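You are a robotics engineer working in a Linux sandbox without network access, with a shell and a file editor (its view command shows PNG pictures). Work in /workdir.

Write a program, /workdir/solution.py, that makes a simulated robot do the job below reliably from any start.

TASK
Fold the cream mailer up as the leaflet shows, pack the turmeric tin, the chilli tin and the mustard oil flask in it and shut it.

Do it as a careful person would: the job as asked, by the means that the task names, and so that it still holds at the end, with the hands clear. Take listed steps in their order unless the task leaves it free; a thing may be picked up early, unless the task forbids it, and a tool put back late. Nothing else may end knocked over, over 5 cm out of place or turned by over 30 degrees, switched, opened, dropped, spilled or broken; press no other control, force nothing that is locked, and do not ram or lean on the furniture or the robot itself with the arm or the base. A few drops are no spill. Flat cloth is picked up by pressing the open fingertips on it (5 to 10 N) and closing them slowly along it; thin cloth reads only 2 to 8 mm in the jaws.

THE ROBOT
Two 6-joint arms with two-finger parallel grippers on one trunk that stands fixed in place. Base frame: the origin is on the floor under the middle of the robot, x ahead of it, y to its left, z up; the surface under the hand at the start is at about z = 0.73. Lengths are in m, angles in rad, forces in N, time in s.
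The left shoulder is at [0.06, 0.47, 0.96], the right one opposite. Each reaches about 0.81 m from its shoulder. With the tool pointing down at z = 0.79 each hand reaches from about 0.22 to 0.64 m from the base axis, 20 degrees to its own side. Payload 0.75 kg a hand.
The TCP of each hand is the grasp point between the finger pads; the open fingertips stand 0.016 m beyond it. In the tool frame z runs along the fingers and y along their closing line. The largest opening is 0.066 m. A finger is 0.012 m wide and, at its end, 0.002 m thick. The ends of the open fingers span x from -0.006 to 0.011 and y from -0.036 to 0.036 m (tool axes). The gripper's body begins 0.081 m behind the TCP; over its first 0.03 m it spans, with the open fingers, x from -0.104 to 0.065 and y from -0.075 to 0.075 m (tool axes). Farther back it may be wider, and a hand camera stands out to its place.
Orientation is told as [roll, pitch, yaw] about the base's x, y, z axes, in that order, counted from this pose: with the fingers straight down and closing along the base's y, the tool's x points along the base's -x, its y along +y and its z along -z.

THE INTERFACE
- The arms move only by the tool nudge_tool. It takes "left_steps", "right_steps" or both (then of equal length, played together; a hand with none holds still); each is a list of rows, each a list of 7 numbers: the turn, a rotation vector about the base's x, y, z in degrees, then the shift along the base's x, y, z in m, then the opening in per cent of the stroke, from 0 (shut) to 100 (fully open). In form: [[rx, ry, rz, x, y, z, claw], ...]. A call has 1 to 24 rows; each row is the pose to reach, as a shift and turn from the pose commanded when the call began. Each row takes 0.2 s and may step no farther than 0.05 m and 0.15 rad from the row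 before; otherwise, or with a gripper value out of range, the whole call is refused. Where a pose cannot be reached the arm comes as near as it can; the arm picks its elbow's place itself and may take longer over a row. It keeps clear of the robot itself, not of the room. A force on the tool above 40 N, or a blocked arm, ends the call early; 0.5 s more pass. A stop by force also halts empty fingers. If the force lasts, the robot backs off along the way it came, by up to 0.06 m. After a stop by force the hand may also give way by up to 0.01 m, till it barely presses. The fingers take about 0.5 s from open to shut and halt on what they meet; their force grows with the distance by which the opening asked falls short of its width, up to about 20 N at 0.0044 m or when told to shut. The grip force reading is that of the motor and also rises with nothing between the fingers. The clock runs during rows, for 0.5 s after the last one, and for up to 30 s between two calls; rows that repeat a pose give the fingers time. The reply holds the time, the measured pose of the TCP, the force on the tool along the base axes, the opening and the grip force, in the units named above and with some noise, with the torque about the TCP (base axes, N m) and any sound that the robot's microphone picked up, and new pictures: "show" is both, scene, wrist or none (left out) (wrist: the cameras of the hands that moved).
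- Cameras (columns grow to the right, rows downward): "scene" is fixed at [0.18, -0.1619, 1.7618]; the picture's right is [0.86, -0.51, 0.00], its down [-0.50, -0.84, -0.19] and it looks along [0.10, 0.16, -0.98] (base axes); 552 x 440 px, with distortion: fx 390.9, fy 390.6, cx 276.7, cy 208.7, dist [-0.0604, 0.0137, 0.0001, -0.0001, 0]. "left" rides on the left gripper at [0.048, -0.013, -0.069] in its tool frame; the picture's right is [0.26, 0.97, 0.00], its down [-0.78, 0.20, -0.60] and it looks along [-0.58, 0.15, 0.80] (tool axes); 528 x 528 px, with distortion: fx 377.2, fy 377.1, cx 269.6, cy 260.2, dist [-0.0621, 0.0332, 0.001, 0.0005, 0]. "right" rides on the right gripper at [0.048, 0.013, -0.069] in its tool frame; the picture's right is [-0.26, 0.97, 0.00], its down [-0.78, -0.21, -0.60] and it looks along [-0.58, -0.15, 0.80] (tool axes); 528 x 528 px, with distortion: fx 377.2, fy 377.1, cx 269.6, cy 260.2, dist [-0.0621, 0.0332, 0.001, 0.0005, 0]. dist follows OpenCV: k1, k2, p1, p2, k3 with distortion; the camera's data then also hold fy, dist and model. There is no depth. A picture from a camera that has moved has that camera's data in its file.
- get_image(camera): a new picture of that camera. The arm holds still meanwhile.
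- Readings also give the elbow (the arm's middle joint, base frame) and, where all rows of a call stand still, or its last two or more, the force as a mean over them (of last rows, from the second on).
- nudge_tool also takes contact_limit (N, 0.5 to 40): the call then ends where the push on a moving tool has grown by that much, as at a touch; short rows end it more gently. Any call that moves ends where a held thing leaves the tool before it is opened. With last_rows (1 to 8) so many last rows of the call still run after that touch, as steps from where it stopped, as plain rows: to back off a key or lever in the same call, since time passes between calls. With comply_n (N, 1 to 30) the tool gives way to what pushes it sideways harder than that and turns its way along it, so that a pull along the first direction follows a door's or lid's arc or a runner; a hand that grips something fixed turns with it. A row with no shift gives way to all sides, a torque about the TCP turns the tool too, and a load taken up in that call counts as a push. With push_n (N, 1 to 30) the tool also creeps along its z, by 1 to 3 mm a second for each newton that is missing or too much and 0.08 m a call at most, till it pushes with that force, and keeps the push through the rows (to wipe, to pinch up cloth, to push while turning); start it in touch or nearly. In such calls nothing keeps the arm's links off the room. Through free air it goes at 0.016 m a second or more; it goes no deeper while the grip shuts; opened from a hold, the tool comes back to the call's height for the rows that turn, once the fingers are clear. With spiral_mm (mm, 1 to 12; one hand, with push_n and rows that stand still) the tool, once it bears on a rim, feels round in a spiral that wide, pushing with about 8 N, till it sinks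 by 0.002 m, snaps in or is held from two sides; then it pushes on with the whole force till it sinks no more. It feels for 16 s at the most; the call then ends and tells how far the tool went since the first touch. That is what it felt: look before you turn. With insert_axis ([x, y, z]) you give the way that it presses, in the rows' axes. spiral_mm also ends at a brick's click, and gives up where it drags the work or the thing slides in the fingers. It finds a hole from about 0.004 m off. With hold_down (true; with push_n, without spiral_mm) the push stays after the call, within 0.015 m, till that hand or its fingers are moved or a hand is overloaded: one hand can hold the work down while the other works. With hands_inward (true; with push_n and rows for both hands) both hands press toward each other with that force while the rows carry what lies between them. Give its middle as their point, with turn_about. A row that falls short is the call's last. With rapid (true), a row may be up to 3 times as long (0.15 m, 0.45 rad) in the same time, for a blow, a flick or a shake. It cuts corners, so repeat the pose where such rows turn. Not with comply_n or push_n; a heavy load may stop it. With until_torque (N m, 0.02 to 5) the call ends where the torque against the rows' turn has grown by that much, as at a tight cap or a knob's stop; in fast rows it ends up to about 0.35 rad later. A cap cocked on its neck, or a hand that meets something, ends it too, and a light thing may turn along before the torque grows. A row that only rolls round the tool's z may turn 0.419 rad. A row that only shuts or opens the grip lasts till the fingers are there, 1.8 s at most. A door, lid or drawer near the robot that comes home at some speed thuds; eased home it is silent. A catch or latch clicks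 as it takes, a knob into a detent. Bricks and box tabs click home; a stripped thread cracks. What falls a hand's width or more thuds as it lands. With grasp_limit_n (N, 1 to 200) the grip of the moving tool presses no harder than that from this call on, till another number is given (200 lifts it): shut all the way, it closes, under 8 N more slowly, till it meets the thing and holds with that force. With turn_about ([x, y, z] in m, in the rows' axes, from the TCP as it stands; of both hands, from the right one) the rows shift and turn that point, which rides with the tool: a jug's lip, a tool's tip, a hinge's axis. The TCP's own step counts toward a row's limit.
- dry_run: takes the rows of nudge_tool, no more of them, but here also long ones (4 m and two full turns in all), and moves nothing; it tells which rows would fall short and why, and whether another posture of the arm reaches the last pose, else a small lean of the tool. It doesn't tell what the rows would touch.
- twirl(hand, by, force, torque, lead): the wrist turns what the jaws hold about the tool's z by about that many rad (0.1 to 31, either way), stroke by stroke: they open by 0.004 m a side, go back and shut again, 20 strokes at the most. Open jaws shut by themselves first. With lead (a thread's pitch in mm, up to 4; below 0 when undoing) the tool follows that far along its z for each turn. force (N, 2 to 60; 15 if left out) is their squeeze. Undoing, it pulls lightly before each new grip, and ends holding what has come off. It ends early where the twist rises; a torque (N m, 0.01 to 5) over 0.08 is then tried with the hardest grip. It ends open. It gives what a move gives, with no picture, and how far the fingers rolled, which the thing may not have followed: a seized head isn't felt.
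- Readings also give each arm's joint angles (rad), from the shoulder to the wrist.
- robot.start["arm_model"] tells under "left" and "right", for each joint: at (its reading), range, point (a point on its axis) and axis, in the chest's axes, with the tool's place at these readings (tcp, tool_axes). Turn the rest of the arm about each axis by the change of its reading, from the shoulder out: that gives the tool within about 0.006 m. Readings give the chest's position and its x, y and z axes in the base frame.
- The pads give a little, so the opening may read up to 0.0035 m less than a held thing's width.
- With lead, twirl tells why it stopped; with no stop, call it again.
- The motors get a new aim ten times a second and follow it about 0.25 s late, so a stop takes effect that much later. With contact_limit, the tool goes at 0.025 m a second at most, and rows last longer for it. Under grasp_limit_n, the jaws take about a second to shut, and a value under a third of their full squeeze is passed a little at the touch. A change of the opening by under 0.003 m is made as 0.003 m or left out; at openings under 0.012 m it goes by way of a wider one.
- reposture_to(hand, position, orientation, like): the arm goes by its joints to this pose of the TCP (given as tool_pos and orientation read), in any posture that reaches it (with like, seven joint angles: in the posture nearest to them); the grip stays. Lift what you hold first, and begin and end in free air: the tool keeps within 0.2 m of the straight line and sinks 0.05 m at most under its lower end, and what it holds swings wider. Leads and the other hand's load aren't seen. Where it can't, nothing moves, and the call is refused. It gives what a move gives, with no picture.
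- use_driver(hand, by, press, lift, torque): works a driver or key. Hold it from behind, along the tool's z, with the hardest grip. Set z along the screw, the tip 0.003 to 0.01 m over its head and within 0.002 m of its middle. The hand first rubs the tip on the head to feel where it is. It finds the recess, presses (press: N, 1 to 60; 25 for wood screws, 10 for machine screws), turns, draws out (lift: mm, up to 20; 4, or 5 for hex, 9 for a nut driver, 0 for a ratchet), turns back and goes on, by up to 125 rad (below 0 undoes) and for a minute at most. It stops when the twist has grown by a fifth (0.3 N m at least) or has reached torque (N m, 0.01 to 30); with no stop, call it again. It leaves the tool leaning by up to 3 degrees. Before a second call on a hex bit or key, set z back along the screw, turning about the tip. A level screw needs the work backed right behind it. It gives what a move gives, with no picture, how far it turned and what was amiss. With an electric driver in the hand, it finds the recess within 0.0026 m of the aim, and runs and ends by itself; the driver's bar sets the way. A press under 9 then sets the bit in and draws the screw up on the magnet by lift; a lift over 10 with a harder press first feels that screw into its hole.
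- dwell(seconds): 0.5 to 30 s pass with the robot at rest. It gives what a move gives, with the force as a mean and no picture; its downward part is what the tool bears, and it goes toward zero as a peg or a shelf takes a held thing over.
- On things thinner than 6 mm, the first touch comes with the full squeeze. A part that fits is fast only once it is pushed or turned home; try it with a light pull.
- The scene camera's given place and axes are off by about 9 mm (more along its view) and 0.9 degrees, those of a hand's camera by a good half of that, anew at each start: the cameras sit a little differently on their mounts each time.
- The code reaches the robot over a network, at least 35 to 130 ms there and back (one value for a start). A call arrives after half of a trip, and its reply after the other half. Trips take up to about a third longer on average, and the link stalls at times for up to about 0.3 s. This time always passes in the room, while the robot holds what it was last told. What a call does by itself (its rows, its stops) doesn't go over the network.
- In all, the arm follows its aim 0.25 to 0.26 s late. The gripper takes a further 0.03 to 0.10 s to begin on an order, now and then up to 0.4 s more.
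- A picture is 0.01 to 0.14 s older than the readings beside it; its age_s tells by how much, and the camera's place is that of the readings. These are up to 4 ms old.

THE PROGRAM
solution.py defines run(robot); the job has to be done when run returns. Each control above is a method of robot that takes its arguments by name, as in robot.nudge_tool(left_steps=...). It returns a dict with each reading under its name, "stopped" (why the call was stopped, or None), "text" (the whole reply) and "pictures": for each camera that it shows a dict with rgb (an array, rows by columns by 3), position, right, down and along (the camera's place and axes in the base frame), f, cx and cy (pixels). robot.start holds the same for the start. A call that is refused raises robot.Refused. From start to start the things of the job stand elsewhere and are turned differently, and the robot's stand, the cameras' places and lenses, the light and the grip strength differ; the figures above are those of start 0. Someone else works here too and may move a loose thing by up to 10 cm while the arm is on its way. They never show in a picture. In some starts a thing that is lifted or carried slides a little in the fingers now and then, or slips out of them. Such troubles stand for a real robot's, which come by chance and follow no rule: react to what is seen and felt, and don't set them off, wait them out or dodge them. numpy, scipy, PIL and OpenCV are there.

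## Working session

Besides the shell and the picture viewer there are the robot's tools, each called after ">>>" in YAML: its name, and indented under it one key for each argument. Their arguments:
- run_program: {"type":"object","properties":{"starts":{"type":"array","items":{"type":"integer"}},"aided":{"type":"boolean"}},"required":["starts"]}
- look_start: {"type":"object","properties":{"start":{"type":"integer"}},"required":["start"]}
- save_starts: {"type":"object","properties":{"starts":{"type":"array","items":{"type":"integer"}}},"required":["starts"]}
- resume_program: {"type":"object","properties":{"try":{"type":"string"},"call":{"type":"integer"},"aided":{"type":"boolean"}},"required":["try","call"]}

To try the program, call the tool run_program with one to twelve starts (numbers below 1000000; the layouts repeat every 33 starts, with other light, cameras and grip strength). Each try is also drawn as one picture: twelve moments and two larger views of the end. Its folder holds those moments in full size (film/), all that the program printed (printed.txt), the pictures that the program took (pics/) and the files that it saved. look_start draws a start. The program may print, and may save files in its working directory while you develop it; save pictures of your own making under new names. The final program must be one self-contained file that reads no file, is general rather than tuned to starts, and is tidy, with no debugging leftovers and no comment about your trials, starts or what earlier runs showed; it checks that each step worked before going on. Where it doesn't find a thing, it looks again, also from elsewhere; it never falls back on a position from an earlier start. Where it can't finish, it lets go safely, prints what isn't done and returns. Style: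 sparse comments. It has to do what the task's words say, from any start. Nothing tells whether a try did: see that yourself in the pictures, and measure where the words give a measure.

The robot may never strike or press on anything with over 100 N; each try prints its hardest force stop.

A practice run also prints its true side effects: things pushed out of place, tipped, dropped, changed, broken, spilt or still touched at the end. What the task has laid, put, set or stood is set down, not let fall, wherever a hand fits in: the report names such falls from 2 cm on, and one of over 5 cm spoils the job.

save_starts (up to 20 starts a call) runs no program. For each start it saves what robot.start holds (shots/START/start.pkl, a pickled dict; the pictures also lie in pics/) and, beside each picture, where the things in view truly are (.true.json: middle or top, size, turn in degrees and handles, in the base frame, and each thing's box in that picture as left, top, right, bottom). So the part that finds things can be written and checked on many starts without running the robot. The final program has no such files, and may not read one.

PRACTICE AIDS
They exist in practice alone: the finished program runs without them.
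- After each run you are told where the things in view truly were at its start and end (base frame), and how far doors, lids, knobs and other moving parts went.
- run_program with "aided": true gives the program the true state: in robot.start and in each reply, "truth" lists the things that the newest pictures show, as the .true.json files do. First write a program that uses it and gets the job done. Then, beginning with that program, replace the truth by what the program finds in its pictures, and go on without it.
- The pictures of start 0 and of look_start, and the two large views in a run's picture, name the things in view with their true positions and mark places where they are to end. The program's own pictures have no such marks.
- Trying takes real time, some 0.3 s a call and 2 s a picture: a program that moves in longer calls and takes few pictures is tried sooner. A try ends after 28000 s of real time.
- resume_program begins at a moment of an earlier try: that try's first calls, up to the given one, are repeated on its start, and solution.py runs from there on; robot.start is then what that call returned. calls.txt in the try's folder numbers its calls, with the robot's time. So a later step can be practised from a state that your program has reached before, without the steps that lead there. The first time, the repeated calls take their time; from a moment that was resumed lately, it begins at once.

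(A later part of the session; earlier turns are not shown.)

View /workdir/runs/057_start47/film.png

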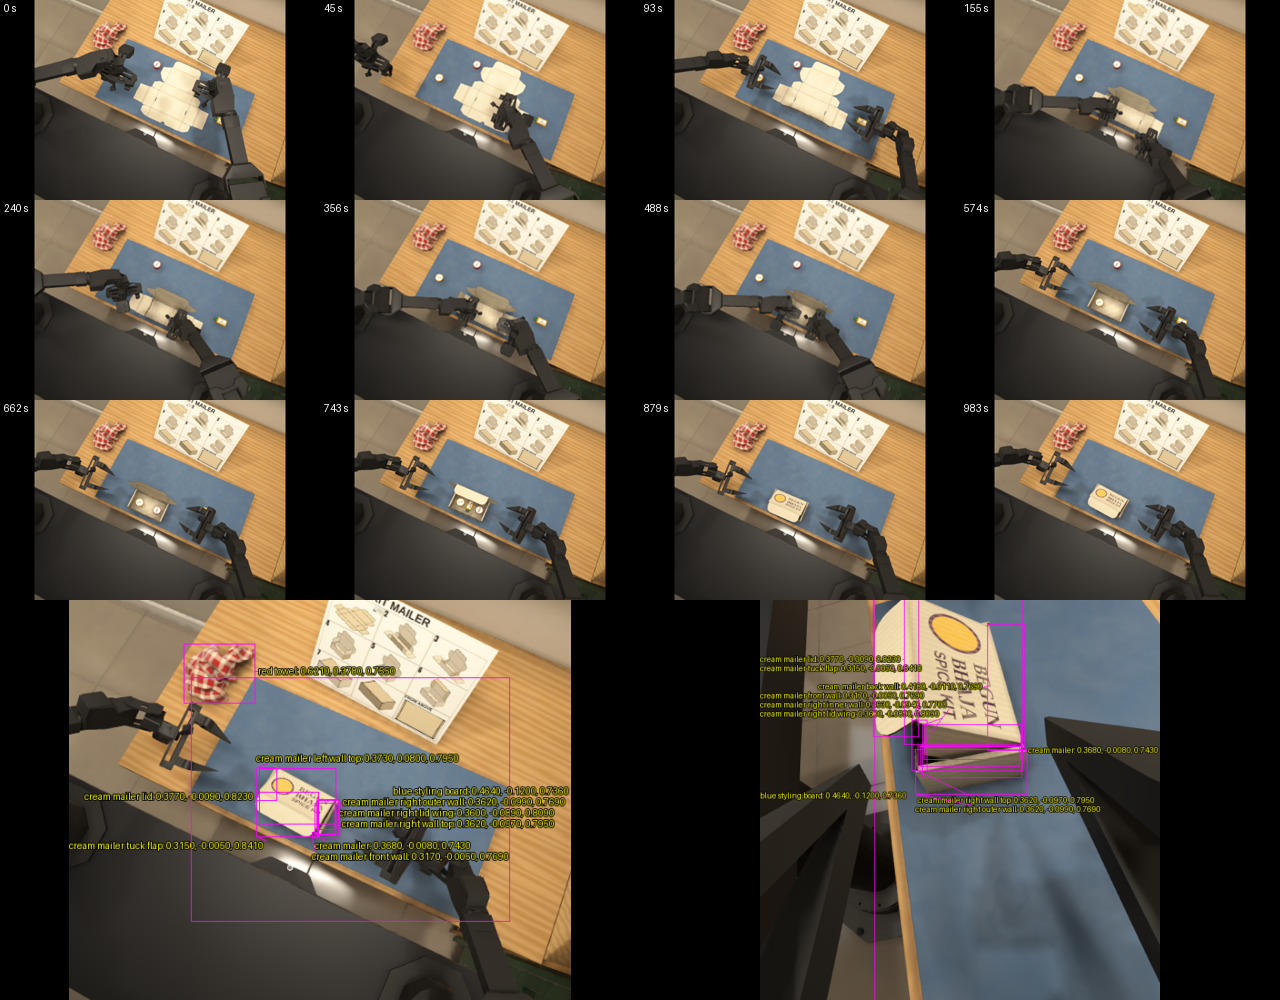

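```bash
cd /workdir; ls dev; wc -l dev/[a-h]_*.py dev/z_dev.py; cat dev/a_core.py
```

```text
a_core.py
b_cal.py
base0.py
c_box.py
d_see.py
e10.py
e11.py
e2.py
e3.py
e4.py
e5.py
e6.py
e7.py
e8.py
e9.py
e_items.py
f_steps.py
fit1.py
fit2.py
fit3.py
fit4.py
full.py
g_lid.py
geo.py
h_main.py
it.py
kin0.py
layouts.pkl
lib.py
mk.sh
mock.py
mont.py
reg.py
sets.py
sm.sh
stiff.py
tr.sh
vis0.py
vt.py
z_dev.py
  526 dev/a_core.py
   73 dev/b_cal.py
   75 dev/c_box.py
  256 dev/d_see.py
   67 dev/e_items.py
  230 dev/f_steps.py
  220 dev/g_lid.py
  179 dev/h_main.py
  111 dev/z_dev.py
 1737 total
"""Fold a roll-end mailer, pack two tins and a flask in it and shut it.

Lengths are in mm and angles in degrees, except for joint angles and at the robot's interface.
"""
import itertools
import re
from collections import Counter, namedtuple

import cv2
import numpy as np
from scipy.optimize import least_squares
from scipy.spatial.transform import Rotation

D = np.pi / 180
HANDS = ('left', 'right')
SIDE = {'left': 1, 'right': -1}
OTHER = {'left': 'right', 'right': 'left'}
DOWN = np.diag([-1., 1., -1.])
STROKE = 66.
FINGER = np.array([(-1.5, 0, 15.5), (8.5, 0, 15.5), (-1.5, 1.8, 15.5), (8.5, 1.8, 15.5),
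                   (-24, 2, -42), (30, 2, -42), (-24, 23, -42), (30, 23, -42)])
BOARD_Z = 742.
CARD = 1.5


class Trouble(Exception):
    pass


# ---------------------------------------------------------------- geometry

def vec(*v):
    return np.array(v, float)


def unit(v):
    return v / (np.linalg.norm(v, axis=-1, keepdims=True) + 1e-12)


def sin(a):
    return np.sin(a * D)


def cos(a):
    return np.cos(a * D)


def rx(a):
    c, s = cos(a), sin(a)
    return np.array([[1, 0, 0], [0, c, -s], [0, s, c]])


def ry(a):
    c, s = cos(a), sin(a)
    return np.array([[c, 0, s], [0, 1, 0], [-s, 0, c]])


def rz(a):
    c, s = cos(a), sin(a)
    return np.array([[c, -s, 0], [s, c, 0], [0, 0, 1]])


def turn(v):
    return cv2.Rodrigues(np.asarray(v, float) * D)[0]


def turn_of(R):
    return Rotation.from_matrix(R).as_rotvec() / D


def shifted(pose, x):
    return pose[0] + x[:3], turn(x[3:6]) @ pose[1]


def lean(azimuth, tilt, spin=0):
    """Fingers down, spun about the vertical, then leaning so that they point toward the azimuth."""
    return rz(azimuth) @ ry(-tilt) @ rz(spin - azimuth) @ DOWN


# ---------------------------------------------------------------- arms

UPPER, FORE, WRIST = vec(59.5, 0, 300), 300., 199.8
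Q_LOW = vec(-3.05, -1.81, 0.04, -3.05, -1.83, -3.05)
Q_HIGH = vec(3.05, 1.22, 3.10, 3.05, 2.19, 3.05)
STIFFNESS = vec(150, 250, 230, 40, 130, 10)
ARM_SPREAD = np.r_[[1.5] * 6, [6.] * 3, [.5] * 3, 4, 4, 1.5, .4, .4]


def shoulder(hand):
    return vec(60, 470 * SIDE[hand], 960)


def forward(hand, q):
    s, a = -SIDE[hand], q / D
    A = rz(s * a[0]) @ ry(a[1])
    B = A @ ry(a[2])
    R = B @ rz(s * a[3]) @ ry(a[4]) @ rz(s * a[5])
    return shoulder(hand) + A @ UPPER + B[:, 2] * FORE + R[:, 2] * WRIST, R


def inverse(hand, p, R):
    s = -SIDE[hand]
    w = p - R[:, 2] * WRIST - shoulder(hand)
    upper, crank = np.linalg.norm(UPPER), np.arctan2(UPPER[0], UPPER[2])
    c = (w @ w - upper ** 2 - FORE ** 2) / (2 * upper * FORE)
    if abs(c) > 1:
        return None
    bend, waist = np.arccos(c), np.arctan2(w[1], w[0])
    lift = np.arctan2(np.hypot(w[0], w[1]), w[2]) - np.arctan2(FORE * np.sin(bend), upper + FORE * c) - crank
    M = (rz(waist / D) @ ry((lift + bend + crank) / D)).T @ R
    return vec(s * waist, lift, bend + crank, s * np.arctan2(M[1, 2], M[0, 2]),
               np.arccos(np.clip(M[2, 2], -1, 1)), s * np.arctan2(M[2, 1], -M[2, 0]))


def sag_and_play(q):
    """How far each joint rests off its command under gravity, and the half width of its friction band."""
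    lift, fore = q[1], q[1] + q[2]
    hand = np.sin(fore) * np.cos(q[4]) + np.cos(fore) * np.sin(q[4]) * np.cos(q[3])
    elbow = 3.43 * np.sin(fore) + .79 * hand
    torque = elbow + 5.97 * np.sin(lift) + .99 * np.cos(lift)
    sag = vec(0, .21 * torque - .05, .25 + .025 * elbow, 0, .12 * hand, 0)
    return sag * D, vec(.17, .41 + .1 * torque, .4, .18, .27, .19) * D


class Arm:
    """One arm with its calibration: joint offsets, camera mount and foot."""

    def __init__(self, hand, start):
        self.hand = hand
        p, R = self.read_pose(start)
        c, Rc = given_pose(start['pictures'][hand])
        self.mount = R.T @ (c - p), R.T @ Rc
        self.cal = np.zeros(17)
        self.command, self.anchored = None, False
        self.heading = np.zeros(6)
        self.update(start)
        self.goal, self.load = self.q, np.zeros(6)
        self.claw, self.push, self.finger = self.gap, np.zeros(3), 0

    def read_pose(self, reply):
        R = Rotation.from_euler('xyz', reply[self.hand + '_orientation']).as_matrix() @ DOWN
        return 1000 * vec(*reply[self.hand + '_tool_pos']), R

    def update(self, reply):
        q = vec(*reply[self.hand + '_joint angles'])[[0, 1, 3, 4, 5, 6]]
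        fine = inverse(self.hand, *self.read_pose(reply))
        self.q = (q + fine) / 2 if fine is not None and np.abs(fine - q).max() < .006 else q
        self.gap = 1000 * reply[self.hand + '_finger_gap']
        self.force = vec(*reply[self.hand + '_force'])

    def halt(self):
        """After a stop the robot commands the pose that keeps the arm where it is; that is known only roughly."""
        self.command = Pose(*forward(self.hand, self.q - .85 * sag_and_play(self.q)[0]), self.gap)
        self.anchored = False

    def stand(self):
        self.halt()
        self.goal, self.push, self.heading, self.load = self.q, np.zeros(3), np.zeros(6), np.zeros(6)

    def pose(self, q=None, cal=None):
        cal = self.cal if cal is None else cal
        p, R = forward(self.hand, (self.q if q is None else q) + cal[:6] * D)
        foot, o = turn([cal[15], cal[16], 0]), shoulder(self.hand)
        return o + foot @ (p - o) + cal[12:15], foot @ R

    def camera(self, q=None, cal=None):
        p, R = self.pose(q, cal)
        c, Rc = shifted(self.mount, (self.cal if cal is None else cal)[6:12])
        return p + R @ c, R @ Rc

    def solve(self, p, R):
        foot, o = turn([self.cal[15], self.cal[16], 0]), shoulder(self.hand)
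        q = inverse(self.hand, o + foot.T @ (p - self.cal[12:15] - o), foot.T @ R)
        if q is None:
            return None
        q = q - self.cal[:6] * D
        return q if (q > Q_LOW + .03).all() and (q < Q_HIGH - .03).all() and q[2] > .36 else None

    def reach(self, pose):
        """The joints for a pose; at the limit of its reach the hand leans a little about the fingertip."""
        tip = tip_point(pose.gap, pose.finger)
        axis = unit(np.cross(pose.R[:, 2], pose.p - shoulder(self.hand)))
        for angle in np.arange(0, 10.1, .5):
            R = turn(axis * angle) @ pose.R
            q = self.solve(pose.p + (pose.R - R) @ tip, R)
            if q is not None:
                return q
        raise Trouble(f'the {self.hand} hand cannot reach its place')

    def give(self, q, point, force):
        """The joints' deflection under a force that the hand exerts at a point."""
        p, R = self.pose(q)
        local = R.T @ (point - p)
        moved = [self.pose(q + dq) for dq in np.eye(6) * 1e-4]
        return np.array([(m[0] + m[1] @ local - point) @ force for m in moved]) * 10 / STIFFNESS

    def drive(self, q, load=np.zeros(6)):
        """The joint command that brings the soft joints to q: their friction opposes motion and a growing load."""
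        sag, play = sag_and_play(q)
        sign = np.sign(load)
        growth = np.maximum(np.abs(load) - np.maximum(sign * self.load, 0), 0)
        self.heading = np.clip(self.heading + (q - self.goal + sign * growth) / (.12 * D), -1, 1)
        self.goal, self.load = q, load
        return q + load - sag + .9 * play * self.heading

    def order(self, q, pose):
        """The pose to command so that the hand comes to the given one, with the push that it asks for."""
        load = self.give(q, pose.p + pose.R @ tip_point(pose.gap, pose.finger), pose.push) if pose.push.any() else np.zeros(6)
        self.claw, self.push, self.finger = pose.gap, pose.push, pose.finger
        return Pose(*forward(self.hand, self.drive(q, load)), pose.gap)


# ---------------------------------------------------------------- cameras

def given_pose(pic):
    u, _, vt = np.linalg.svd(np.array([pic['right'], pic['down'], pic['along']], float).T)
    return 1000 * vec(*pic['position']), u @ vt


class View:
    """A picture, its colours balanced on the blue board, with the camera's pose and the hand's that carries it."""

    def __init__(self, pic, pose, q=None, hand=None):
        self.rgb = np.ascontiguousarray(pic['rgb'])
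        self.soft = cv2.GaussianBlur(self.rgb.astype(np.float32), (0, 0), .7)
        board = self.soft[is_blue(self.soft)]
        if len(board) > 5000:
            self.soft *= vec(85, 102, 121) / np.percentile(board, 65, axis=0)
        self.K = np.array([[pic['f'], 0, pic['cx']], [0, pic.get('fy', pic['f']), pic['cy']], [0, 0, 1.]])
        self.dist = vec(*pic.get('dist', [0] * 5))
        self.size = vec(*self.rgb.shape[1::-1])
        self.pose, self.q, self.hand = pose, q, hand

    def project(self, P, pose=None):
        c, R = self.pose if pose is None else pose
        X = (P - c) @ R
        z = np.maximum(X[..., 2], .1)
        x, y = X[..., 0] / z, X[..., 1] / z
        k1, k2, p1, p2, k3 = self.dist
        r2 = np.minimum(x * x + y * y, 2.)
        g = 1 + r2 * (k1 + r2 * (k2 + r2 * k3))
        u = x * g + 2 * p1 * np.clip(x * y, -2, 2) + p2 * (r2 + 2 * np.minimum(x * x, 2))
        v = y * g + 2 * p2 * np.clip(x * y, -2, 2) + p1 * (r2 + 2 * np.minimum(y * y, 2))
        return np.stack([u, v], -1) * self.K[[0, 1], [0, 1]] + self.K[:2, 2]

    def on_plane(self, uv, z):
        n = cv2.undistortPoints(np.array(uv, float).reshape(-1, 1, 2), self.K, self.dist).reshape(-1, 2)
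        rays = np.c_[n, np.ones(len(n))] @ self.pose[1].T
        return self.pose[0] + rays * ((z - self.pose[0][2]) / rays[:, 2])[:, None]

    def sample(self, uv, image=None):
        uv = np.clip(uv, -1e4, 1e4).astype(np.float32)
        return cv2.remap(self.soft if image is None else image, uv[..., 0], uv[..., 1], cv2.INTER_LINEAR)

    def inside(self, uv, margin=6):
        return ((uv > margin) & (uv < self.size - 1 - margin)).all(-1)

    def covered(self):
        """Where the robot hides the view: the fingers of the camera's own hand, or else whatever is dark."""
        if self.hand is None:
            dark = ((self.soft.max(-1) < 75) & ~is_blue(self.soft)).astype(np.uint8)
            return cv2.dilate(cv2.morphologyEx(dark, cv2.MORPH_OPEN, np.ones((4, 4))), np.ones((7, 7))) > 0
        mask = np.zeros(self.soft.shape[:2], np.uint8)
        for finger in (1, -1):
            outline = np.linspace(FINGER[:4], FINGER[4:], 12).reshape(-1, 3) + [0, self.hand.gap / 2, 0]
            uv = self.project(self.hand.p + outline * [1, finger, 1] @ self.hand.R.T)
            cv2.fillConvexPoly(mask, cv2.convexHull(np.clip(uv, -2e3, 2e3).astype(np.int32)), 1)
        return cv2.dilate(mask, np.ones((17, 17))) > 0

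    def mask(self, corners):
        """The part of the picture that shows a patch of the board's plane."""
        grid = np.mgrid[1.5:self.size[1]:4, 1.5:self.size[0]:4]
        points = self.on_plane(grid[::-1].reshape(2, -1).T, BOARD_Z)[:, None, :2] - corners
        edges = np.roll(corners, -1, 0) - corners
        sides = points[..., 0] * edges[:, 1] - points[..., 1] * edges[:, 0]
        within = ((sides > 0).all(1) | (sides < 0).all(1)).reshape(grid.shape[1:])
        return cv2.resize(within.astype(np.float32), self.rgb.shape[1::-1])

    def from_above(self, xs, ys, z, image=None):
        X, Y = np.meshgrid(xs, ys, indexing='ij')
        return self.sample(self.project(np.stack([X, Y, np.full(X.shape, z)], -1)), image)


def is_blue(c):
    return (c[..., 2] > 1.15 * c[..., 0]) & (c[..., 2] > 32)


def is_cream(c):
    return (c[..., 0] > .97 * c[..., 2]) & (c[..., 0] > 90) & (c[..., 2] > .6 * c[..., 0])


# ---------------------------------------------------------------- the flat blank

HALF_BLANK = np.array([
    (-103.1, 10.5), (-103.1, 89), (-101.6, 89.2), (-100.2, 110.4), (-85.7, 135.5), (-57.1, 135.5), (-53.6, 132),
    (-53.1, 91), (-52, 91), (-52, 145), (-49, 145.2), (-46, 198.4), (46, 198.4), (49, 145.2), (52, 145), (52, 91),
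    (53.1, 91), (53.6, 132), (57.1, 135.5), (85.7, 135.5), (100.2, 110.4), (101.6, 89.2), (103, 89), (105.2, 82.1),
    (107.6, 93.9), (116.3, 105.2), (129, 115.9), (147.4, 126.8), (183.3, 126.8), (198.5, 83.8), (202.9, 84),
    (202.9, 78.7), (231.9, 78.8), (239.5, 75.6), (246.5, 69.8), (249.4, 60.3), (249.4, 0)])
BLANK = np.r_[HALF_BLANK, HALF_BLANK[::-1] * [1, -1]]


def blank_edges():
    points, normals = [], []
    for i in (0, 2, 3, 4, 9, 10, 11, 12, 13, 18, 19, 20, 24, 25, 26, 27, 28, 31, 32, 33, 34, 35):
        if i in (9, 13):
            continue
        a, b = HALF_BLANK[i], HALF_BLANK[i + 1]
        length, t = np.linalg.norm(b - a), unit(b - a)
        for d in np.arange(3, length - 2, 4.):
            for s in (1, -1):
                points.append([*((a + t * d) * [1, s]), 0])
                normals.append([-t[1], t[0] * s, 0])
    return np.array(points), np.array(normals)


def match_blank(view, centre, reach, yaws):
    """Coarse place (x, y, yaw) of the flat blank in the view, with the share of it that was seen."""
    step = 3.
    xs = centre[0] + np.arange(-140 - reach, 290 + reach, step)
    ys = centre[1] + np.arange(-240 - reach, 240 + reach, step)
    top = view.from_above(xs, ys, BOARD_Z + CARD)
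    seen = is_cream(top).astype(np.float32) - is_blue(top)
    best = (-1, None)
    for yaw in yaws:
        shape = np.zeros((int(430 / step), int(480 / step)), np.uint8)
        corners = (BLANK @ rz(yaw)[:2, :2].T + [140, 240]) / step
        cv2.fillPoly(shape, [np.round(corners[:, ::-1] * 16).astype(np.int32)], 1, shift=4)
        ring = cv2.dilate(shape, np.ones((9, 9), np.uint8)) - shape
        rim = shape - cv2.erode(shape, np.ones((9, 9), np.uint8))
        pattern = rim.astype(np.float32) - ring
        _, score, _, (j, i) = cv2.minMaxLoc(cv2.matchTemplate(seen, pattern, cv2.TM_CCORR) / np.abs(pattern).sum())
        if score > best[0]:
            best = score, vec(xs[i] + 140, ys[j] + 240, yaw)
    return best


def find_board(view, place):
    """The corners of the blue board on which the blank lies."""
    xs, ys = place[0] + np.arange(-250, 450, 2.), place[1] + np.arange(-550, 550, 2.)
    top = view.from_above(xs, ys, BOARD_Z)
    blue = cv2.morphologyEx((is_blue(top) & (top[..., 2] > 70)).astype(np.uint8), cv2.MORPH_OPEN, np.ones((7, 7)))
    _, parts, stats, _ = cv2.connectedComponentsWithStats(blue)
    large = np.isin(parts, 1 + np.flatnonzero(stats[1:, 4] > 600)).astype(np.uint8)
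    return cv2.boxPoints(cv2.minAreaRect(cv2.findNonZero(large)))[:, ::-1] * 2 + [xs[0], ys[0]]


def edge_profiles(view, pose, P, along, out, reach):
    uv = view.project(P, pose)
    t = unit(view.project(P + along, pose) - uv)
    n = np.c_[t[:, 1], -t[:, 0]]
    n *= np.where(((view.project(P + out, pose) - uv) * n).sum(1) < 0, -1, 1)[:, None]
    d = np.arange(-reach - 5, reach + 5.01, .5)
    return uv, n, d, view.sample(uv[:, None] + n[:, None] * d[None, :, None])


def peak(d, slope, score):
    i, k = np.arange(len(score)), np.clip(score.argmax(1), 1, len(d) - 2)
    a, b, c = slope[i, k - 1], slope[i, k], slope[i, k + 1]
    return d[k] + .5 * np.clip((a - c) / (2 * (a - 2 * b + c) - 1e-9), -1, 1), score[i, k]


def fit_camera(view, place):
    """The camera's pose from the outline of the blank that lies at place, and the pose's information matrix."""
    P, N = blank_edges()
    P, N = P @ rz(place[2]).T + [place[0], place[1], BOARD_Z + CARD], N @ rz(place[2]).T
    pose = view.pose
    for reach in (20, 14, 8, 4, 3, 2):
        uv, n, d, colour = edge_profiles(view, pose, P, np.cross([0, 0, 1], N), N, reach)
        slope = -np.gradient(colour[..., 0], axis=1) * 2
        wanted = np.zeros(slope.shape, bool)
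        wanted[:, 10:-10] = is_blue(colour)[:, 20:] & is_cream(colour)[:, 4:-16]
        offset, strength = peak(d, slope, slope * wanted)
        ok = (strength > 8) & view.inside(uv)
        if ok.sum() < 40:
            return None
        found = (uv + n * offset[:, None])[ok]
        for _ in range(3):
            e, *others = [((view.project(P[ok], shifted(pose, x)) - found) * n[ok]).sum(1)
                          for x in np.r_[np.zeros((1, 6)), np.eye(6) * .01]]
            J = (np.array(others) - e).T / .01
            w = 1 / (1 + (e / max(.4, reach / 5)) ** 2)
            H = J.T @ (J * w[:, None]) + np.diag([.1] * 3 + [.3] * 3) * (reach ** 2 / 4 if reach > 4 else .01)
            pose = shifted(pose, -np.linalg.solve(H, J.T @ (w * e)))
    return (pose, H / .4 ** 2) if np.median(np.abs(e)) < .5 else None


def locate_camera(view, place, reach):
    score, seen = match_blank(view, place, reach, place[2] + np.arange(-8, 9, 2))
    if score < .08:
        return None
    R = rz(place[2] - seen[2])
    view.pose = R @ (view.pose[0] - [*seen[:2], 0]) + [*place[:2], 0], R @ view.pose[1]
    return fit_camera(view, place)


# ---------------------------------------------------------------- motion

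def tip_point(gap, finger):
    """Middle of a fingertip's inner edge in the tool frame; finger is +1 or -1, or 0 for between the two."""
    return vec(3.5, finger * gap / 2, 15.5)


Pose = namedtuple('Pose', 'p R gap push finger', defaults=(STROKE, np.zeros(3), 0))


def at(tip, R, gap=0., finger=0, push=(0, 0, 0)):
    return Pose(tip - R @ tip_point(gap, finger), R, gap, vec(*push), finger)


def between(a, b, u):
    p, gap, push, finger = (a[i] + (b[i] - a[i]) * u for i in (0, 2, 3, 4))
    return Pose(p, turn(turn_of(b.R @ a.R.T) * u) @ a.R, gap, push, finger)


class Robot:
    def __init__(self, robot):
        self.robot = robot
        self.arms = {h: Arm(h, robot.start) for h in HANDS}
        self.scene_pose = given_pose(robot.start['pictures']['scene'])
        self.reply = robot.start
        self.heard = ''

    def call(self, control, **arguments):
        try:
            self.take(getattr(self.robot, control)(**arguments))
        except self.robot.Refused as refusal:
            for arm in self.arms.values():
                arm.stand()
            raise Trouble(f'the robot refused a move: {refusal}')

    def take(self, reply):
        self.reply = reply
        for arm in self.arms.values():
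            arm.update(reply)
        self.heard += ' '.join(line for line in reply['text'].split('\n') if line.startswith('heard'))

    def aimed(self, hand):
        arm = self.arms[hand]
        return Pose(*arm.pose(arm.goal), arm.claw, arm.push, arm.finger)

    def anchor(self, hand, pose):
        """Move by the joints to an absolute pose, which makes the commanded pose known."""
        arm = self.arms[hand]
        q = arm.reach(pose)
        arm.goal, arm.push = arm.q, np.zeros(3)
        drive = arm.drive(q)
        p, R = forward(hand, drive)
        self.call('reposture_to', hand=hand, position=(p / 1000).tolist(), like=np.insert(drive, 2, 0).tolist(),
                  orientation=Rotation.from_matrix(R @ DOWN).as_euler('xyz').tolist())
        arm.command, arm.anchored = Pose(p, R, arm.claw), True

    def swing(self, hand, pose):
        """The way to a pose by the joints, which takes the wrist round on the side that is free."""
        arm = self.arms[hand]
        q = arm.reach(pose)
        n = int(np.ceil(np.abs(q - arm.goal).max() / .5 + .01))
        start = self.aimed(hand)
        return [between(start, pose, u)._replace(R=arm.pose(arm.goal + (q - arm.goal) * u)[1])
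                for u in np.arange(1, n + 1) / n]

    def move(self, speed=100., settle=0, holding=False, **paths):
        """Take the hands through their lists of (position, axes, gap), which are played together."""
        paths = {h: [self.aimed(h)] + (p if isinstance(p, list) else [p]) for h, p in paths.items()}
        count = max(len(p) for p in paths.values())
        rows = {h: [] for h in paths}
        for i in range(1, count):
            legs = {h: (p[min(i - 1, len(p) - 1)], p[min(i, len(p) - 1)]) for h, p in paths.items()}
            size = max(max(np.linalg.norm(b[0] - a[0]), 4 * np.linalg.norm(turn_of(b[1] @ a[1].T)), abs(b[2] - a[2]) / 2)
                       for a, b in legs.values())
            load = max(np.linalg.norm(b.push) - np.linalg.norm(a.push) for a, b in legs.values())
            n = max(1, int(np.ceil(max(size / (.2 * speed), load / 5) - .05)))
            for h, (a, b) in legs.items():
                rows[h] += [between(a, b, (k + 1) / n) for k in range(n)]
        joints = {h: [self.arms[h].reach(r) for r in rows[h]] for h in rows}
        orders = [{h: self.arms[h].order(joints[h][i], rows[h][i]) for h in rows} for i in range(len(next(iter(rows.values()))))]
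        self.play(orders + orders[-1:] * settle, holding)

    def short_steps(self, orders):
        steps = [{h: self.arms[h].command for h in orders[0]}]
        for now in orders:
            last = steps[-1]
            n = 1 + int(max(max(np.linalg.norm(now[h].p - last[h].p) / 49, np.linalg.norm(turn_of(now[h].R @ last[h].R.T)) / 8.5)
                            for h in now))
            steps += [{h: between(last[h], now[h], (k + 1) / n) for h in now} for k in range(n)]
        return steps[1:]

    def play(self, orders, holding):
        """Run the orders. Card that folds away between the jaws counts as a slip, which matters only while holding."""
        slips = 0
        while orders:
            orders = self.short_steps(orders)
            batch, steps = orders[:24], {}
            for h in batch[0]:
                first, self.arms[h].command = self.arms[h].command, batch[-1][h]
                steps[h + '_steps'] = [[*turn_of(o[h].R @ first.R.T).tolist(), *((o[h].p - first.p) / 1000).tolist(),
                                        float(np.clip(100 * o[h].gap / STROKE, 0, 100))] for o in batch]
            self.call('nudge_tool', **steps)
            why = self.reply['stopped'] or next((line for line in self.reply['text'].split('\n') if re.search(r'\brow \d', line)), '')
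            if not why:
                orders = orders[24:]
            elif 'left the tool' in why and not holding and slips < 6:
                slips += 1
                row = re.search(r'row (\d+)', why)
                still = {h: arm.command for h, arm in self.arms.items()}
                orders = [{**still, **o} for o in orders[min(int(row[1]), len(batch)) - 1 if row else 0:]]
                for arm in self.arms.values():
                    arm.halt()
            else:
                for arm in self.arms.values():
                    arm.stand()
                raise Trouble(f'a move ended early: {why}')

    def wait(self, seconds):
        self.call('dwell', seconds=seconds)

    def look(self, camera):
        pic = self.robot.get_image(camera=camera)['pictures'][camera]
        if camera == 'scene':
            return View(pic, self.scene_pose)
        arm = self.arms[camera]
        c, Rc = given_pose(pic)
        R = Rc @ arm.mount[1].T
        q = inverse(camera, c - R @ arm.mount[0], R)
        q = q if q is not None and np.abs(q - arm.q).max() < .03 else arm.q
        return View(pic, arm.camera(q), q, Pose(*arm.pose(q), arm.gap))
```

```bash
cd /workdir; cat dev/g_lid.py dev/h_main.py
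```

```text
# ---------------------------------------------------------------- packing and shutting

LID = vec(52, 0, 53)
ACROSS = vec(0, 1, 0)
HOVER = 80


def hand_balls(hand, pose):
    """Balls (x, y, z, radius) that fill the hand; the first two are the fingertips."""
    balls = [(3.5, f * (pose.gap / 2 + y), z, r) for y, z, r in ((1, 12, 5), (4, -3, 10), (8, -22, 16), (12, -48, 23)) for f in (1, -1)]
    balls += [(0, y, -82, 27) for y in (-52, -20, 20, 52)] + [(46, -13 * SIDE[hand], -78, 22), (-85, 0, -112, 30), (-50, 0, -118, 22)]
    balls = np.array(balls + [(0, 0, z, 40) for z in (-125, -165, -205)])
    return np.c_[pose.p + balls[:, :3] @ pose.R.T, balls[:, 3]]


def item_balls(item, spot):
    ends = (-15, 15) if item is FLASK else (0,)
    return np.array([(*(spot.centre + along * vec(cos(spot.yaw), sin(spot.yaw))), BOARD_Z + 10, 22) for along in ends])


class Room:
    """What a hand has to keep clear of: the mailer, the other items, the robot's stand and the leaflet."""

    def __init__(self, box, spots, back):
        shape = Shape(box)
        middles = (shape.corners.min(1) + shape.corners.max(1))[EDGE_PANEL] / 2
        card = np.r_[shape.points[::2], (shape.points + middles)[::3] / 2]
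        self.balls = np.vstack([np.c_[card, np.ones(len(card))], *(item_balls(*found) for found in spots.items())])
        self.back = back

    def clearance(self, balls):
        x, z, r = balls[:, 0], balls[:, 2], balls[:, 3]
        apart = np.linalg.norm(balls[:, None, :3] - self.balls[:, :3], axis=2) - self.balls[:, 3]
        stand = np.hypot(np.maximum(x - 180, 0), np.maximum(z - 830, 0))
        leaflet = (self.back - x) * sin(61) + (z - BOARD_Z) * cos(61)
        return (np.minimum(apart.min(1), np.minimum(stand, leaflet)) - r).min()


Grasp = namedtuple('Grasp', 'azimuth tilt via lift')


class Packer(Folder):
    def over(self, point, azimuth, tilt, gap, above=0):
        return at(vec(*point[:2], BOARD_Z + 10 + above), lean(azimuth, tilt, azimuth + 180), gap)

    def route(self, item, spot, grasp, gap, above):
        """Poses from over the item to beside the mailer, while the hand turns square to that."""
        side = SIDE[item.hand]
        points = np.array([spot.centre, *(self.box.point(x, y * side, 0)[:2] for x, y in (*grasp.via, (-15, 225)))])
        reached = np.cumsum(np.r_[0, np.linalg.norm(np.diff(points, axis=0), axis=1) + 1])
        count = 2 + int(max(reached[-1] / 30, abs(grasp.azimuth) / 15))
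        return [self.over([np.interp(u * reached[-1], reached, p) for p in points.T], grasp.azimuth * (1 - u) + self.box.place[2] * u,
                          grasp.tilt * (1 - u) + np.clip(grasp.tilt, 12, 18) * u, gap, above) for u in np.linspace(0, 1, count)]

    def plan(self, item, spot, room):
        """The grasp and the route that leave most room, with little turn and lean of the hand."""
        hand, side, arm = item.hand, SIDE[item.hand], self.bot.arms[item.hand]

        def room_for(poses):
            if any(arm.solve(p.p + 6 * unit(p.p - shoulder(hand)), p.R) is None for p in poses):
                return -1000
            return min(room.clearance(hand_balls(hand, p)) for p in poses)

        bearing = np.arctan2(*(spot.centre - shoulder(hand)[:2])[::-1]) / D
        turns = (side * (spot.yaw - bearing)) % 180 + vec(0, 180) if item is FLASK else np.arange(15, 200, 15)
        options = []
        for azimuth, tilt in itertools.product(bearing + side * turns, (12, 18, 24, 30, 4, -4, -12)):
            free = room_for([self.over(spot.centre, azimuth, tilt, STROKE, above) for above in (0, 30, HOVER)])
            options.append((min(free, 14) - abs(tilt - 12) / 3 - abs(azimuth) / 40, azimuth, tilt))
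        x = self.box.local(hand, vec(*spot.centre, 0))[0]
        plans = []
        for merit, azimuth, tilt in sorted(options)[-5:]:
            for via, lift in itertools.product(((), ((x, 260),), ((x, 300), (0, 300))), (35, 70)):
                grasp = Grasp(azimuth, tilt, via, lift)
                free = min(room_for(self.route(item, spot, grasp, STROKE, HOVER)), room_for(self.route(item, spot, grasp, item.width, lift)))
                plans.append((merit + min(free, 20) - len(via) - lift / 20, grasp))
        merit, grasp = max(plans, key=lambda p: p[0])
        if merit < -20:
            raise Trouble(f'there is no room to take the {item.name}')
        return grasp

    def slot(self, item, tilt, gap, above=0, push=0):
        low = 2 + 10 + item.width / 2 * abs(sin(item.roll))
        pose = self.pose(item.hand, (0, item.slot, low + above), (tilt, 0, -180), gap, push=(0, 0, -push))
        return self.about(pose, (0, item.slot * SIDE[item.hand], low + above), vec(1, 0, 0), item.roll * SIDE[item.hand])

    def take(self, item, spot, room):
        """Go down on the item, looking at it on the way, and shut the fingers on it."""
        bot, hand = self.bot, item.hand
        grasp = self.plan(item, spot, room)
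        self.go(**{hand: self.route(item, spot, grasp, STROKE, HOVER)[::-1]})
        for above in (HOVER, 35):
            bot.move(80, 1, **{hand: self.over(spot.centre, grasp.azimuth, grasp.tilt, STROKE, above)})
            seen = find_items(bot.look(hand), np.c_[spot.centre - 150, spot.centre + 150]).get(item)
            turned = 0 if seen is None else (seen.yaw - spot.yaw + 90) % 180 - 90
            if seen is None or np.linalg.norm(seen.centre - spot.centre) > 15 or abs(turned) > 12:
                bot.move(120, **{hand: self.route(item, spot, grasp, STROKE, HOVER)})
                raise Trouble(f'the {item.name} is not where it was')
            spot, grasp = seen, grasp._replace(azimuth=grasp.azimuth + turned)
        bot.move(50, 1, **{hand: [self.over(spot.centre, grasp.azimuth, grasp.tilt, STROKE, above) for above in (30, 0)]})
        bot.move(50, 2, **{hand: self.over(spot.centre, grasp.azimuth, grasp.tilt, 0)})
        if abs(bot.arms[hand].gap - item.width + 1.5) > 4:
            bot.move(50, 1, **{hand: self.over(spot.centre, grasp.azimuth, grasp.tilt, STROKE)})
            bot.move(120, **{hand: self.route(item, spot, grasp, STROKE, HOVER)})
            raise Trouble(f'the {item.name} is not in the fingers')
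        return spot, grasp

    def set_down(self, item, spot, room, target):
        """Take the item and set it down at the target, which is also turned as that says."""
        bot, hand = self.bot, item.hand
        spot, grasp = self.take(item, spot, room)

        def there(gap, above=0):
            return self.over(target.centre, target.yaw, grasp.tilt, gap, above)

        bot.move(70, holding=True, **{hand: self.over(spot.centre, grasp.azimuth, grasp.tilt, 0, 45)})
        bot.move(90, holding=True, **{hand: bot.swing(hand, there(0, 45))})
        bot.move(50, 2, holding=True, **{hand: [there(0, 8), there(0)._replace(push=-3 * UP)]})
        bot.move(40, 2, **{hand: there(STROKE)})
        bot.move(100, **{hand: there(STROKE, HOVER)})

    def pack(self, item, spot, room):
        bot, hand = self.bot, item.hand
        spot, grasp = self.take(item, spot, room)
        tilt = np.clip(grasp.tilt, 12, 18)
        beside = self.pose(hand, (-15, 160, 76), (tilt, 0, -180))
        bot.move(90, holding=True, **{hand: self.route(item, spot, grasp, 0, grasp.lift) + [beside, self.slot(item, tilt, 0, 62)]})
        bot.move(50, 2, holding=True, **{hand: [self.slot(item, tilt, 0, 10), self.slot(item, tilt, 0, 0, 3)]})
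        gap = item.width + 5
        bot.move(40, 2, **{hand: self.slot(item, tilt, gap)})
        bot.move(100, **{hand: [self.slot(item, tilt, gap, 90), self.pose(hand, (-25, 190, 150), (tilt, -10, -180), gap)]})

    def on_side(self, hand):
        """Poses that bring both open fingertips down on a side wall."""
        return [self.pose(hand, (-23, 86 + above / 2, 55 + above), (0, -46, 90), 38, push=(0, 0, 0 if above else -15))
                for above in (70, 12, 0)]

    def on_front(self, hand, gap, above=0, push=0):
        """Astride the front wall; the open hand stands forward, clear of the tuck flap."""
        return self.pose(hand, (-51.4 - max(gap / 2 - 6, 0), 10 + .3 * above, 24 + above), (0, -17, 90), gap, push=(0, 0, -push))

    def hold_front(self, hand, wide, push):
        self.go(**{hand: [self.on_front(hand, wide, above) for above in (110, 45, 0)]})
        self.bot.move(50, 1, **{hand: [self.on_front(hand, gap) for gap in (12, 0, 0)] + [self.on_front(hand, 0, push=push)]})

    def leave_front(self, hand, wide):
        self.bot.move(60, **{hand: [self.on_front(hand, gap) for gap in (0, 14, 14, wide)]})
        self.bot.move(150, **{hand: self.on_front(hand, wide, 110)})

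    def move_tray(self, hand, target):
        """Slide the mailer by its front wall."""
        self.hold_front(hand, 24, 0)
        self.box.place = target.copy()
        self.bot.move(50, 2, **{hand: self.on_front(hand, 0)})
        self.leave_front(hand, 24)

    def with_lid(self, pose):
        """A pose that is meant for the upright lid, carried along with the lid if that leans."""
        lid = self.box.folds['lid']
        return self.about(pose, LID, ACROSS, -lid) if lid > 6 else pose

    def fold_tuck(self, hand):
        """Pinch the tuck flap from the side and roll it over."""
        bot, other = self.bot, OTHER[hand]

        def grip(fold, gap, back=0):
            pose = self.pose(hand, LID + (0, 52 + back, 118 + .58 * back), (0, -60, 90), gap)
            return self.with_lid(self.about(pose, LID + 100 * UP, ACROSS, -fold))

        rest = max(self.box.folds['tuck'], 0)
        self.go(**{hand: [grip(0, 40, 90), grip(rest, 40, 70), grip(rest, 40)], other: self.on_side(other)})
        bot.move(40, 1, **{hand: grip(rest, 0)})
        bot.move(100, **{hand: [grip(a, 0) for a in np.linspace(rest, 130, 10)[1:]]})
        bot.wait(6)
        bot.move(120, **{hand: [grip(a, 0) for a in (110, 90, 76)] + [grip(76, 30)] * 2 + [grip(76, 30, 70)]})
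        self.go(200, **{hand: [grip(40, 30, 90), grip(0, 30, 90)], other: self.on_side(other)[::-1]})

    def fold_wing(self, hand):
        bot, other = self.bot, OTHER[hand]

        def behind(x, y, gap, push=(0, 0), away=0):
            return self.with_lid(self.pose(hand, vec(x, y, 95) + away * vec(0, 55, 35), (0, -59, -90), gap, -1, (*push, 0)))

        arc = ((62, 113, 64), (33, 112, 64, (-2, -1)), (17, 99, 64, (-1.5, -2.5)), (17, 81, 64, (0, -3)), (23, 68, 64, (0, -2)),
               (33, 61, 58), (46, 61, 9))
        self.hold_front(other, STROKE, 10)
        self.go(200, **{hand: [behind(75, 113, 64, away=1), behind(75, 113, 64)]})
        bot.move(60, **{hand: [behind(*a) for a in arc]})
        bot.wait(2)
        bot.move(120, **{hand: [behind(x, y, 55 - x) for x, y in ((33, 61), (27, 69), (22, 86))]
                         + [behind(22, 103, 40), behind(22, 103, 40, away=1)]})
        self.leave_front(other, STROKE)

    def on_lid(self, hand, fold, r, tilt, gap=STROKE, above=0, push=0):
        """The rear fingertip on the lid, r from its crease."""
        tip = LID + ry(-fold) @ vec(1 + above, 20, r)
        return self.pose(hand, tip, (tilt, -10, -90), gap, 1, (0, 0, -push))

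    def astride(self, hand, fold, tuck):
        """One fingertip on the lid and the other on the tuck flap, which they hold at its angle."""
        line = ry(-fold) @ (vec(1, 0, 68) - vec(0, 0, 100) - ry(-tuck) @ vec(1, 0, 28))
        return self.on_lid(hand, fold, 68, np.arctan2(line[2], line[0]) / D, np.linalg.norm(line))

    def shut(self, hand):
        bot, other = self.bot, OTHER[hand]
        rest = np.clip(self.box.folds['lid'], 0, 46)
        arc = [(rest, 76)] + [(a, r) for a, r in ((12, 76), (24, 76), (36, 74), (46, 71)) if a > rest]
        start = self.on_lid(hand, rest, 76, 0, above=7)
        self.go(**{hand: [start._replace(p=start.p + 104 * UP), start], other: self.on_side(other)})
        bot.move(50, **{hand: [self.on_lid(hand, a, r, 0) for a, r in arc]})
        bot.move(100, **{other: self.on_side(other)[::-1]})
        bot.move(50, **{hand: self.on_lid(hand, 54, 68, 0)})
        bot.move(40, 1, **{hand: [self.astride(hand, *a) for a in ((54, 75), (55, 95), (56, 112))]})
        bot.move(40, 1, **{hand: [self.astride(hand, *a) for a in ((62, 112), (69, 110))]})
        bot.move(60, **{hand: [self.on_lid(hand, 71, 68, 14, 50), self.on_lid(hand, 74, 68, 0)]})
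        bot.move(40, 2, **{hand: [self.on_lid(hand, 82, 68, 0), self.on_lid(hand, 90, 68, 0, push=5)]})
        bot.move(40, 3, **{hand: self.on_lid(hand, 90, 68, 0, push=14)})
        bot.move(80, **{hand: [self.on_lid(hand, 90, 68, 0), self.on_lid(hand, 90, 68, 0, above=90)]})


# ---------------------------------------------------------------- the job

Step = namedtuple('Step', 'name action hoped')
TRIES = 5


class Job(Packer):
    """Looks at the mailer, does the first step that is still open, and looks again."""

    def __init__(self, bot, box, board):
        super().__init__(bot, box)
        self.board, self.home = board, vec(WORK[0], box.place[1], 0)
        self.bounds = (180, box.place[0] + 290), (box.place[1] - 520, box.place[1] + 520)
        self.spots, self.clicked, self.tries = {}, set(), Counter()

    def note_items(self, views):
        for view in views:
            self.spots.update(find_items(view, self.bounds))

    def survey(self, hoped):
        for _ in range(3):
            self.rest()
            views, before = [self.bot.look(camera) for camera in (*HANDS, 'scene')], self.box.place
            share = fit_box(views, self.board, self.box, hoped)
            if share > .8 and np.linalg.norm((self.box.place - before) * [1, 1, 3]) < 25:
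                break
        else:
            raise Trouble('the mailer is not seen clearly')
        for hand in HANDS:
            wall = dict.fromkeys((f'{hand} {part}' for part in ('outer', 'top', 'inner', 'front ear', 'back ear')), 89.7)
            wall.update(front=88.5, back=89)
            outer, rolled = self.box.side_folds(hand)
            if outer > 80 and rolled > 155 and (hand in self.clicked or self.tries[f'roll the {hand} side'] >= 3):
                self.box.folds.update(wall)
                self.box.locked.update(wall)
        self.note_items(views[::-1])

    def packed(self, item):
        return item in self.spots and (np.abs(self.box.local('left', vec(*self.spots[item].centre, 0))[:2]) < [32, 66]).all()

    def search(self, item):
        """Look for the item from one place after another."""
        bot = self.bot
        for hand in (item.hand, OTHER[item.hand]):
            for x, y, tilt in ((110, 280, 25), (0, 340, 15), (200, 180, 40), (60, 420, 25), (-30, 180, 10)):
                if item in self.spots:
                    return
                side = SIDE[hand]
                pose = looking_at(bot.arms[hand], self.box.point(x, y * side, 0), lean(0, tilt, 180), 320)
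                if bot.arms[hand].solve(pose.p, pose.R) is not None:
                    self.go(settle=1, **{hand: pose})
                    self.note_items([bot.look('scene'), bot.look(hand)])
            self.rest()
        if item not in self.spots:
            raise Trouble(f'the {item.name} was not found')

    def room(self):
        return Room(self.box, self.spots, self.bounds[0][1])

    def fetch(self, item):
        self.search(item)
        if not self.packed(item):
            self.pack(item, self.spots.pop(item), self.room())

    def margin(self, item, spot):
        """How far the item lies from where the mailer will be folded and packed."""
        y = self.home[1]
        low, high = vec(WORK[0] - 55, min(y - 213, WORK[1] - 160)), vec(WORK[0] + 95, max(y + 213, WORK[1] + 160))
        balls = item_balls(item, spot)
        return (np.linalg.norm(balls[:, :2] - np.clip(balls[:, :2], low, high), axis=1) - balls[:, 3]).min()

    def set_aside(self, item):
        spot, side = self.spots.pop(item), SIDE[item.hand]
        room = self.room()

        def merit(target):
            apart = room.clearance(item_balls(item, target))
            return min(self.margin(item, target), 35) + min(apart, 60) - np.linalg.norm(target.centre - spot.centre) / 20

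        targets = [Spot(vec(x, self.home[1] + y * side), 20 * side) for x in range(360, 461, 25) for y in range(260, 341, 20)]
        self.set_down(item, spot, room, max(targets, key=merit))

    def roll(self, hand):
        self.roll_side(hand)
        if 'click' in self.bot.heard:
            self.clicked.add(hand)

    def astray(self, target, slack):
        off = self.box.place - target
        return np.linalg.norm(off * [1, 1, 4]) > slack or off[0] < -11

    def forming_step(self):
        box, folds = self.box, self.box.folds
        loose = [hand for hand in ('right', 'left') if f'{hand} outer' not in box.locked]
        eared = max(folds[f'{hand} {wall} ear'] for hand in HANDS for wall in ('front', 'back')) > 45
        if not loose:
            return None
        if folds['front'] < 8:
            for item in ITEMS:
                if item not in self.spots:
                    return Step(f'find the {item.name}', lambda: self.search(item), {})
                if self.margin(item, self.spots[item]) < 0:
                    return Step(f'set the {item.name} aside', lambda: self.set_aside(item), {})
            if box.place[0] < WORK[0] - 7 or self.astray(self.home, 80):
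                return Step('shift the blank', lambda: self.shift_blank(self.home), {})
        if folds['front'] < 78 and not eared:
            return Step('fold the front wall', lambda: self.fold_front('right'), {'front': 87})
        if self.astray(self.home, 30 if folds['back'] > 15 else 80):
            return Step('move the mailer back', lambda: self.move_tray('right', self.home), {})
        if folds['back'] < 74 and not eared:
            return Step('fold the back wall', lambda: self.fold_back('right'), {'back': 85})
        for hand in loose:
            walls = [wall for wall in ('front', 'back') if folds[f'{hand} {wall} ear'] < 68]
            if walls and folds[f'{hand} outer'] < 15:
                return Step(f'fold the {hand} ears', lambda: self.fold_ears(hand, walls), {f'{hand} {wall} ear': 90 for wall in walls})
        for hand in loose[::-1]:
            out, up = box.side_edge(hand)
            if out > 60 and up < 60:
                return Step(f'raise the {hand} side', lambda: self.raise_side(hand), {f'{hand} outer': 27, f'{hand} top': 38})
        hand = loose[0]
        return Step(f'roll the {hand} side', lambda: self.roll(hand), {f'{hand} {part}': 90 for part in ('outer', 'top', 'inner')})

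    def closing_step(self):
        folds = self.box.folds
        if folds['lid'] > 85:
            return None
        if self.astray(WORK, 24) and folds['lid'] < 30:
            return Step('move the tray', lambda: self.move_tray('right', WORK), {})
        if folds['lid'] < 30:
            for item in ITEMS:
                if not self.packed(item):
                    return Step(f'pack the {item.name}', lambda: self.fetch(item), {})
            if folds['tuck'] < 58:
                return Step('fold the tuck flap', lambda: self.fold_tuck('right'), {'tuck': 76})
            for hand in ('right', 'left'):
                if folds[f'{hand} wing'] < 83:
                    return Step(f'fold the {hand} wing', lambda: self.fold_wing(hand), {f'{hand} wing': 93})
        return Step('shut the lid', lambda: self.shut('left'), {'lid': 90, 'tuck': 89})

    def withdraw(self):
        """Open the hands where they are, and raise them."""
        bot = self.bot
        for rise, speed in ((0, 60), (110, 60)):
            poses = {h: bot.aimed(h) for h in HANDS}
            try:
                bot.move(speed, 2, **{h: Pose(p.p + UP * min(rise, max(BOARD_Z + 230 - p.p[2], 0)), p.R,
                                              min(STROKE, bot.arms[h].gap + 12)) for h, p in poses.items()})
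            except Trouble as trouble:
                print(trouble)

    def attempt(self, step):
        self.tries[step.name] += 1
        if self.tries[step.name] > TRIES:
            raise Trouble(f'could not {step.name}')
        try:
            step.action()
        except Trouble as trouble:
            print(f'{step.name}: {trouble}')
            self.withdraw()
        self.survey(step.hoped)

    def work(self):
        while step := self.forming_step() or self.closing_step():
            self.attempt(step)


def run(robot):
    bot = Robot(robot)
    try:
        place, views = calibrate(bot)
        job = Job(bot, Box(place), find_board(views[-1], place))
        job.note_items(views)
        job.survey({})
        job.work()
        print('The mailer is folded, packed and shut.')
    except Trouble as trouble:
        print(f'Not done: {trouble}.')
```

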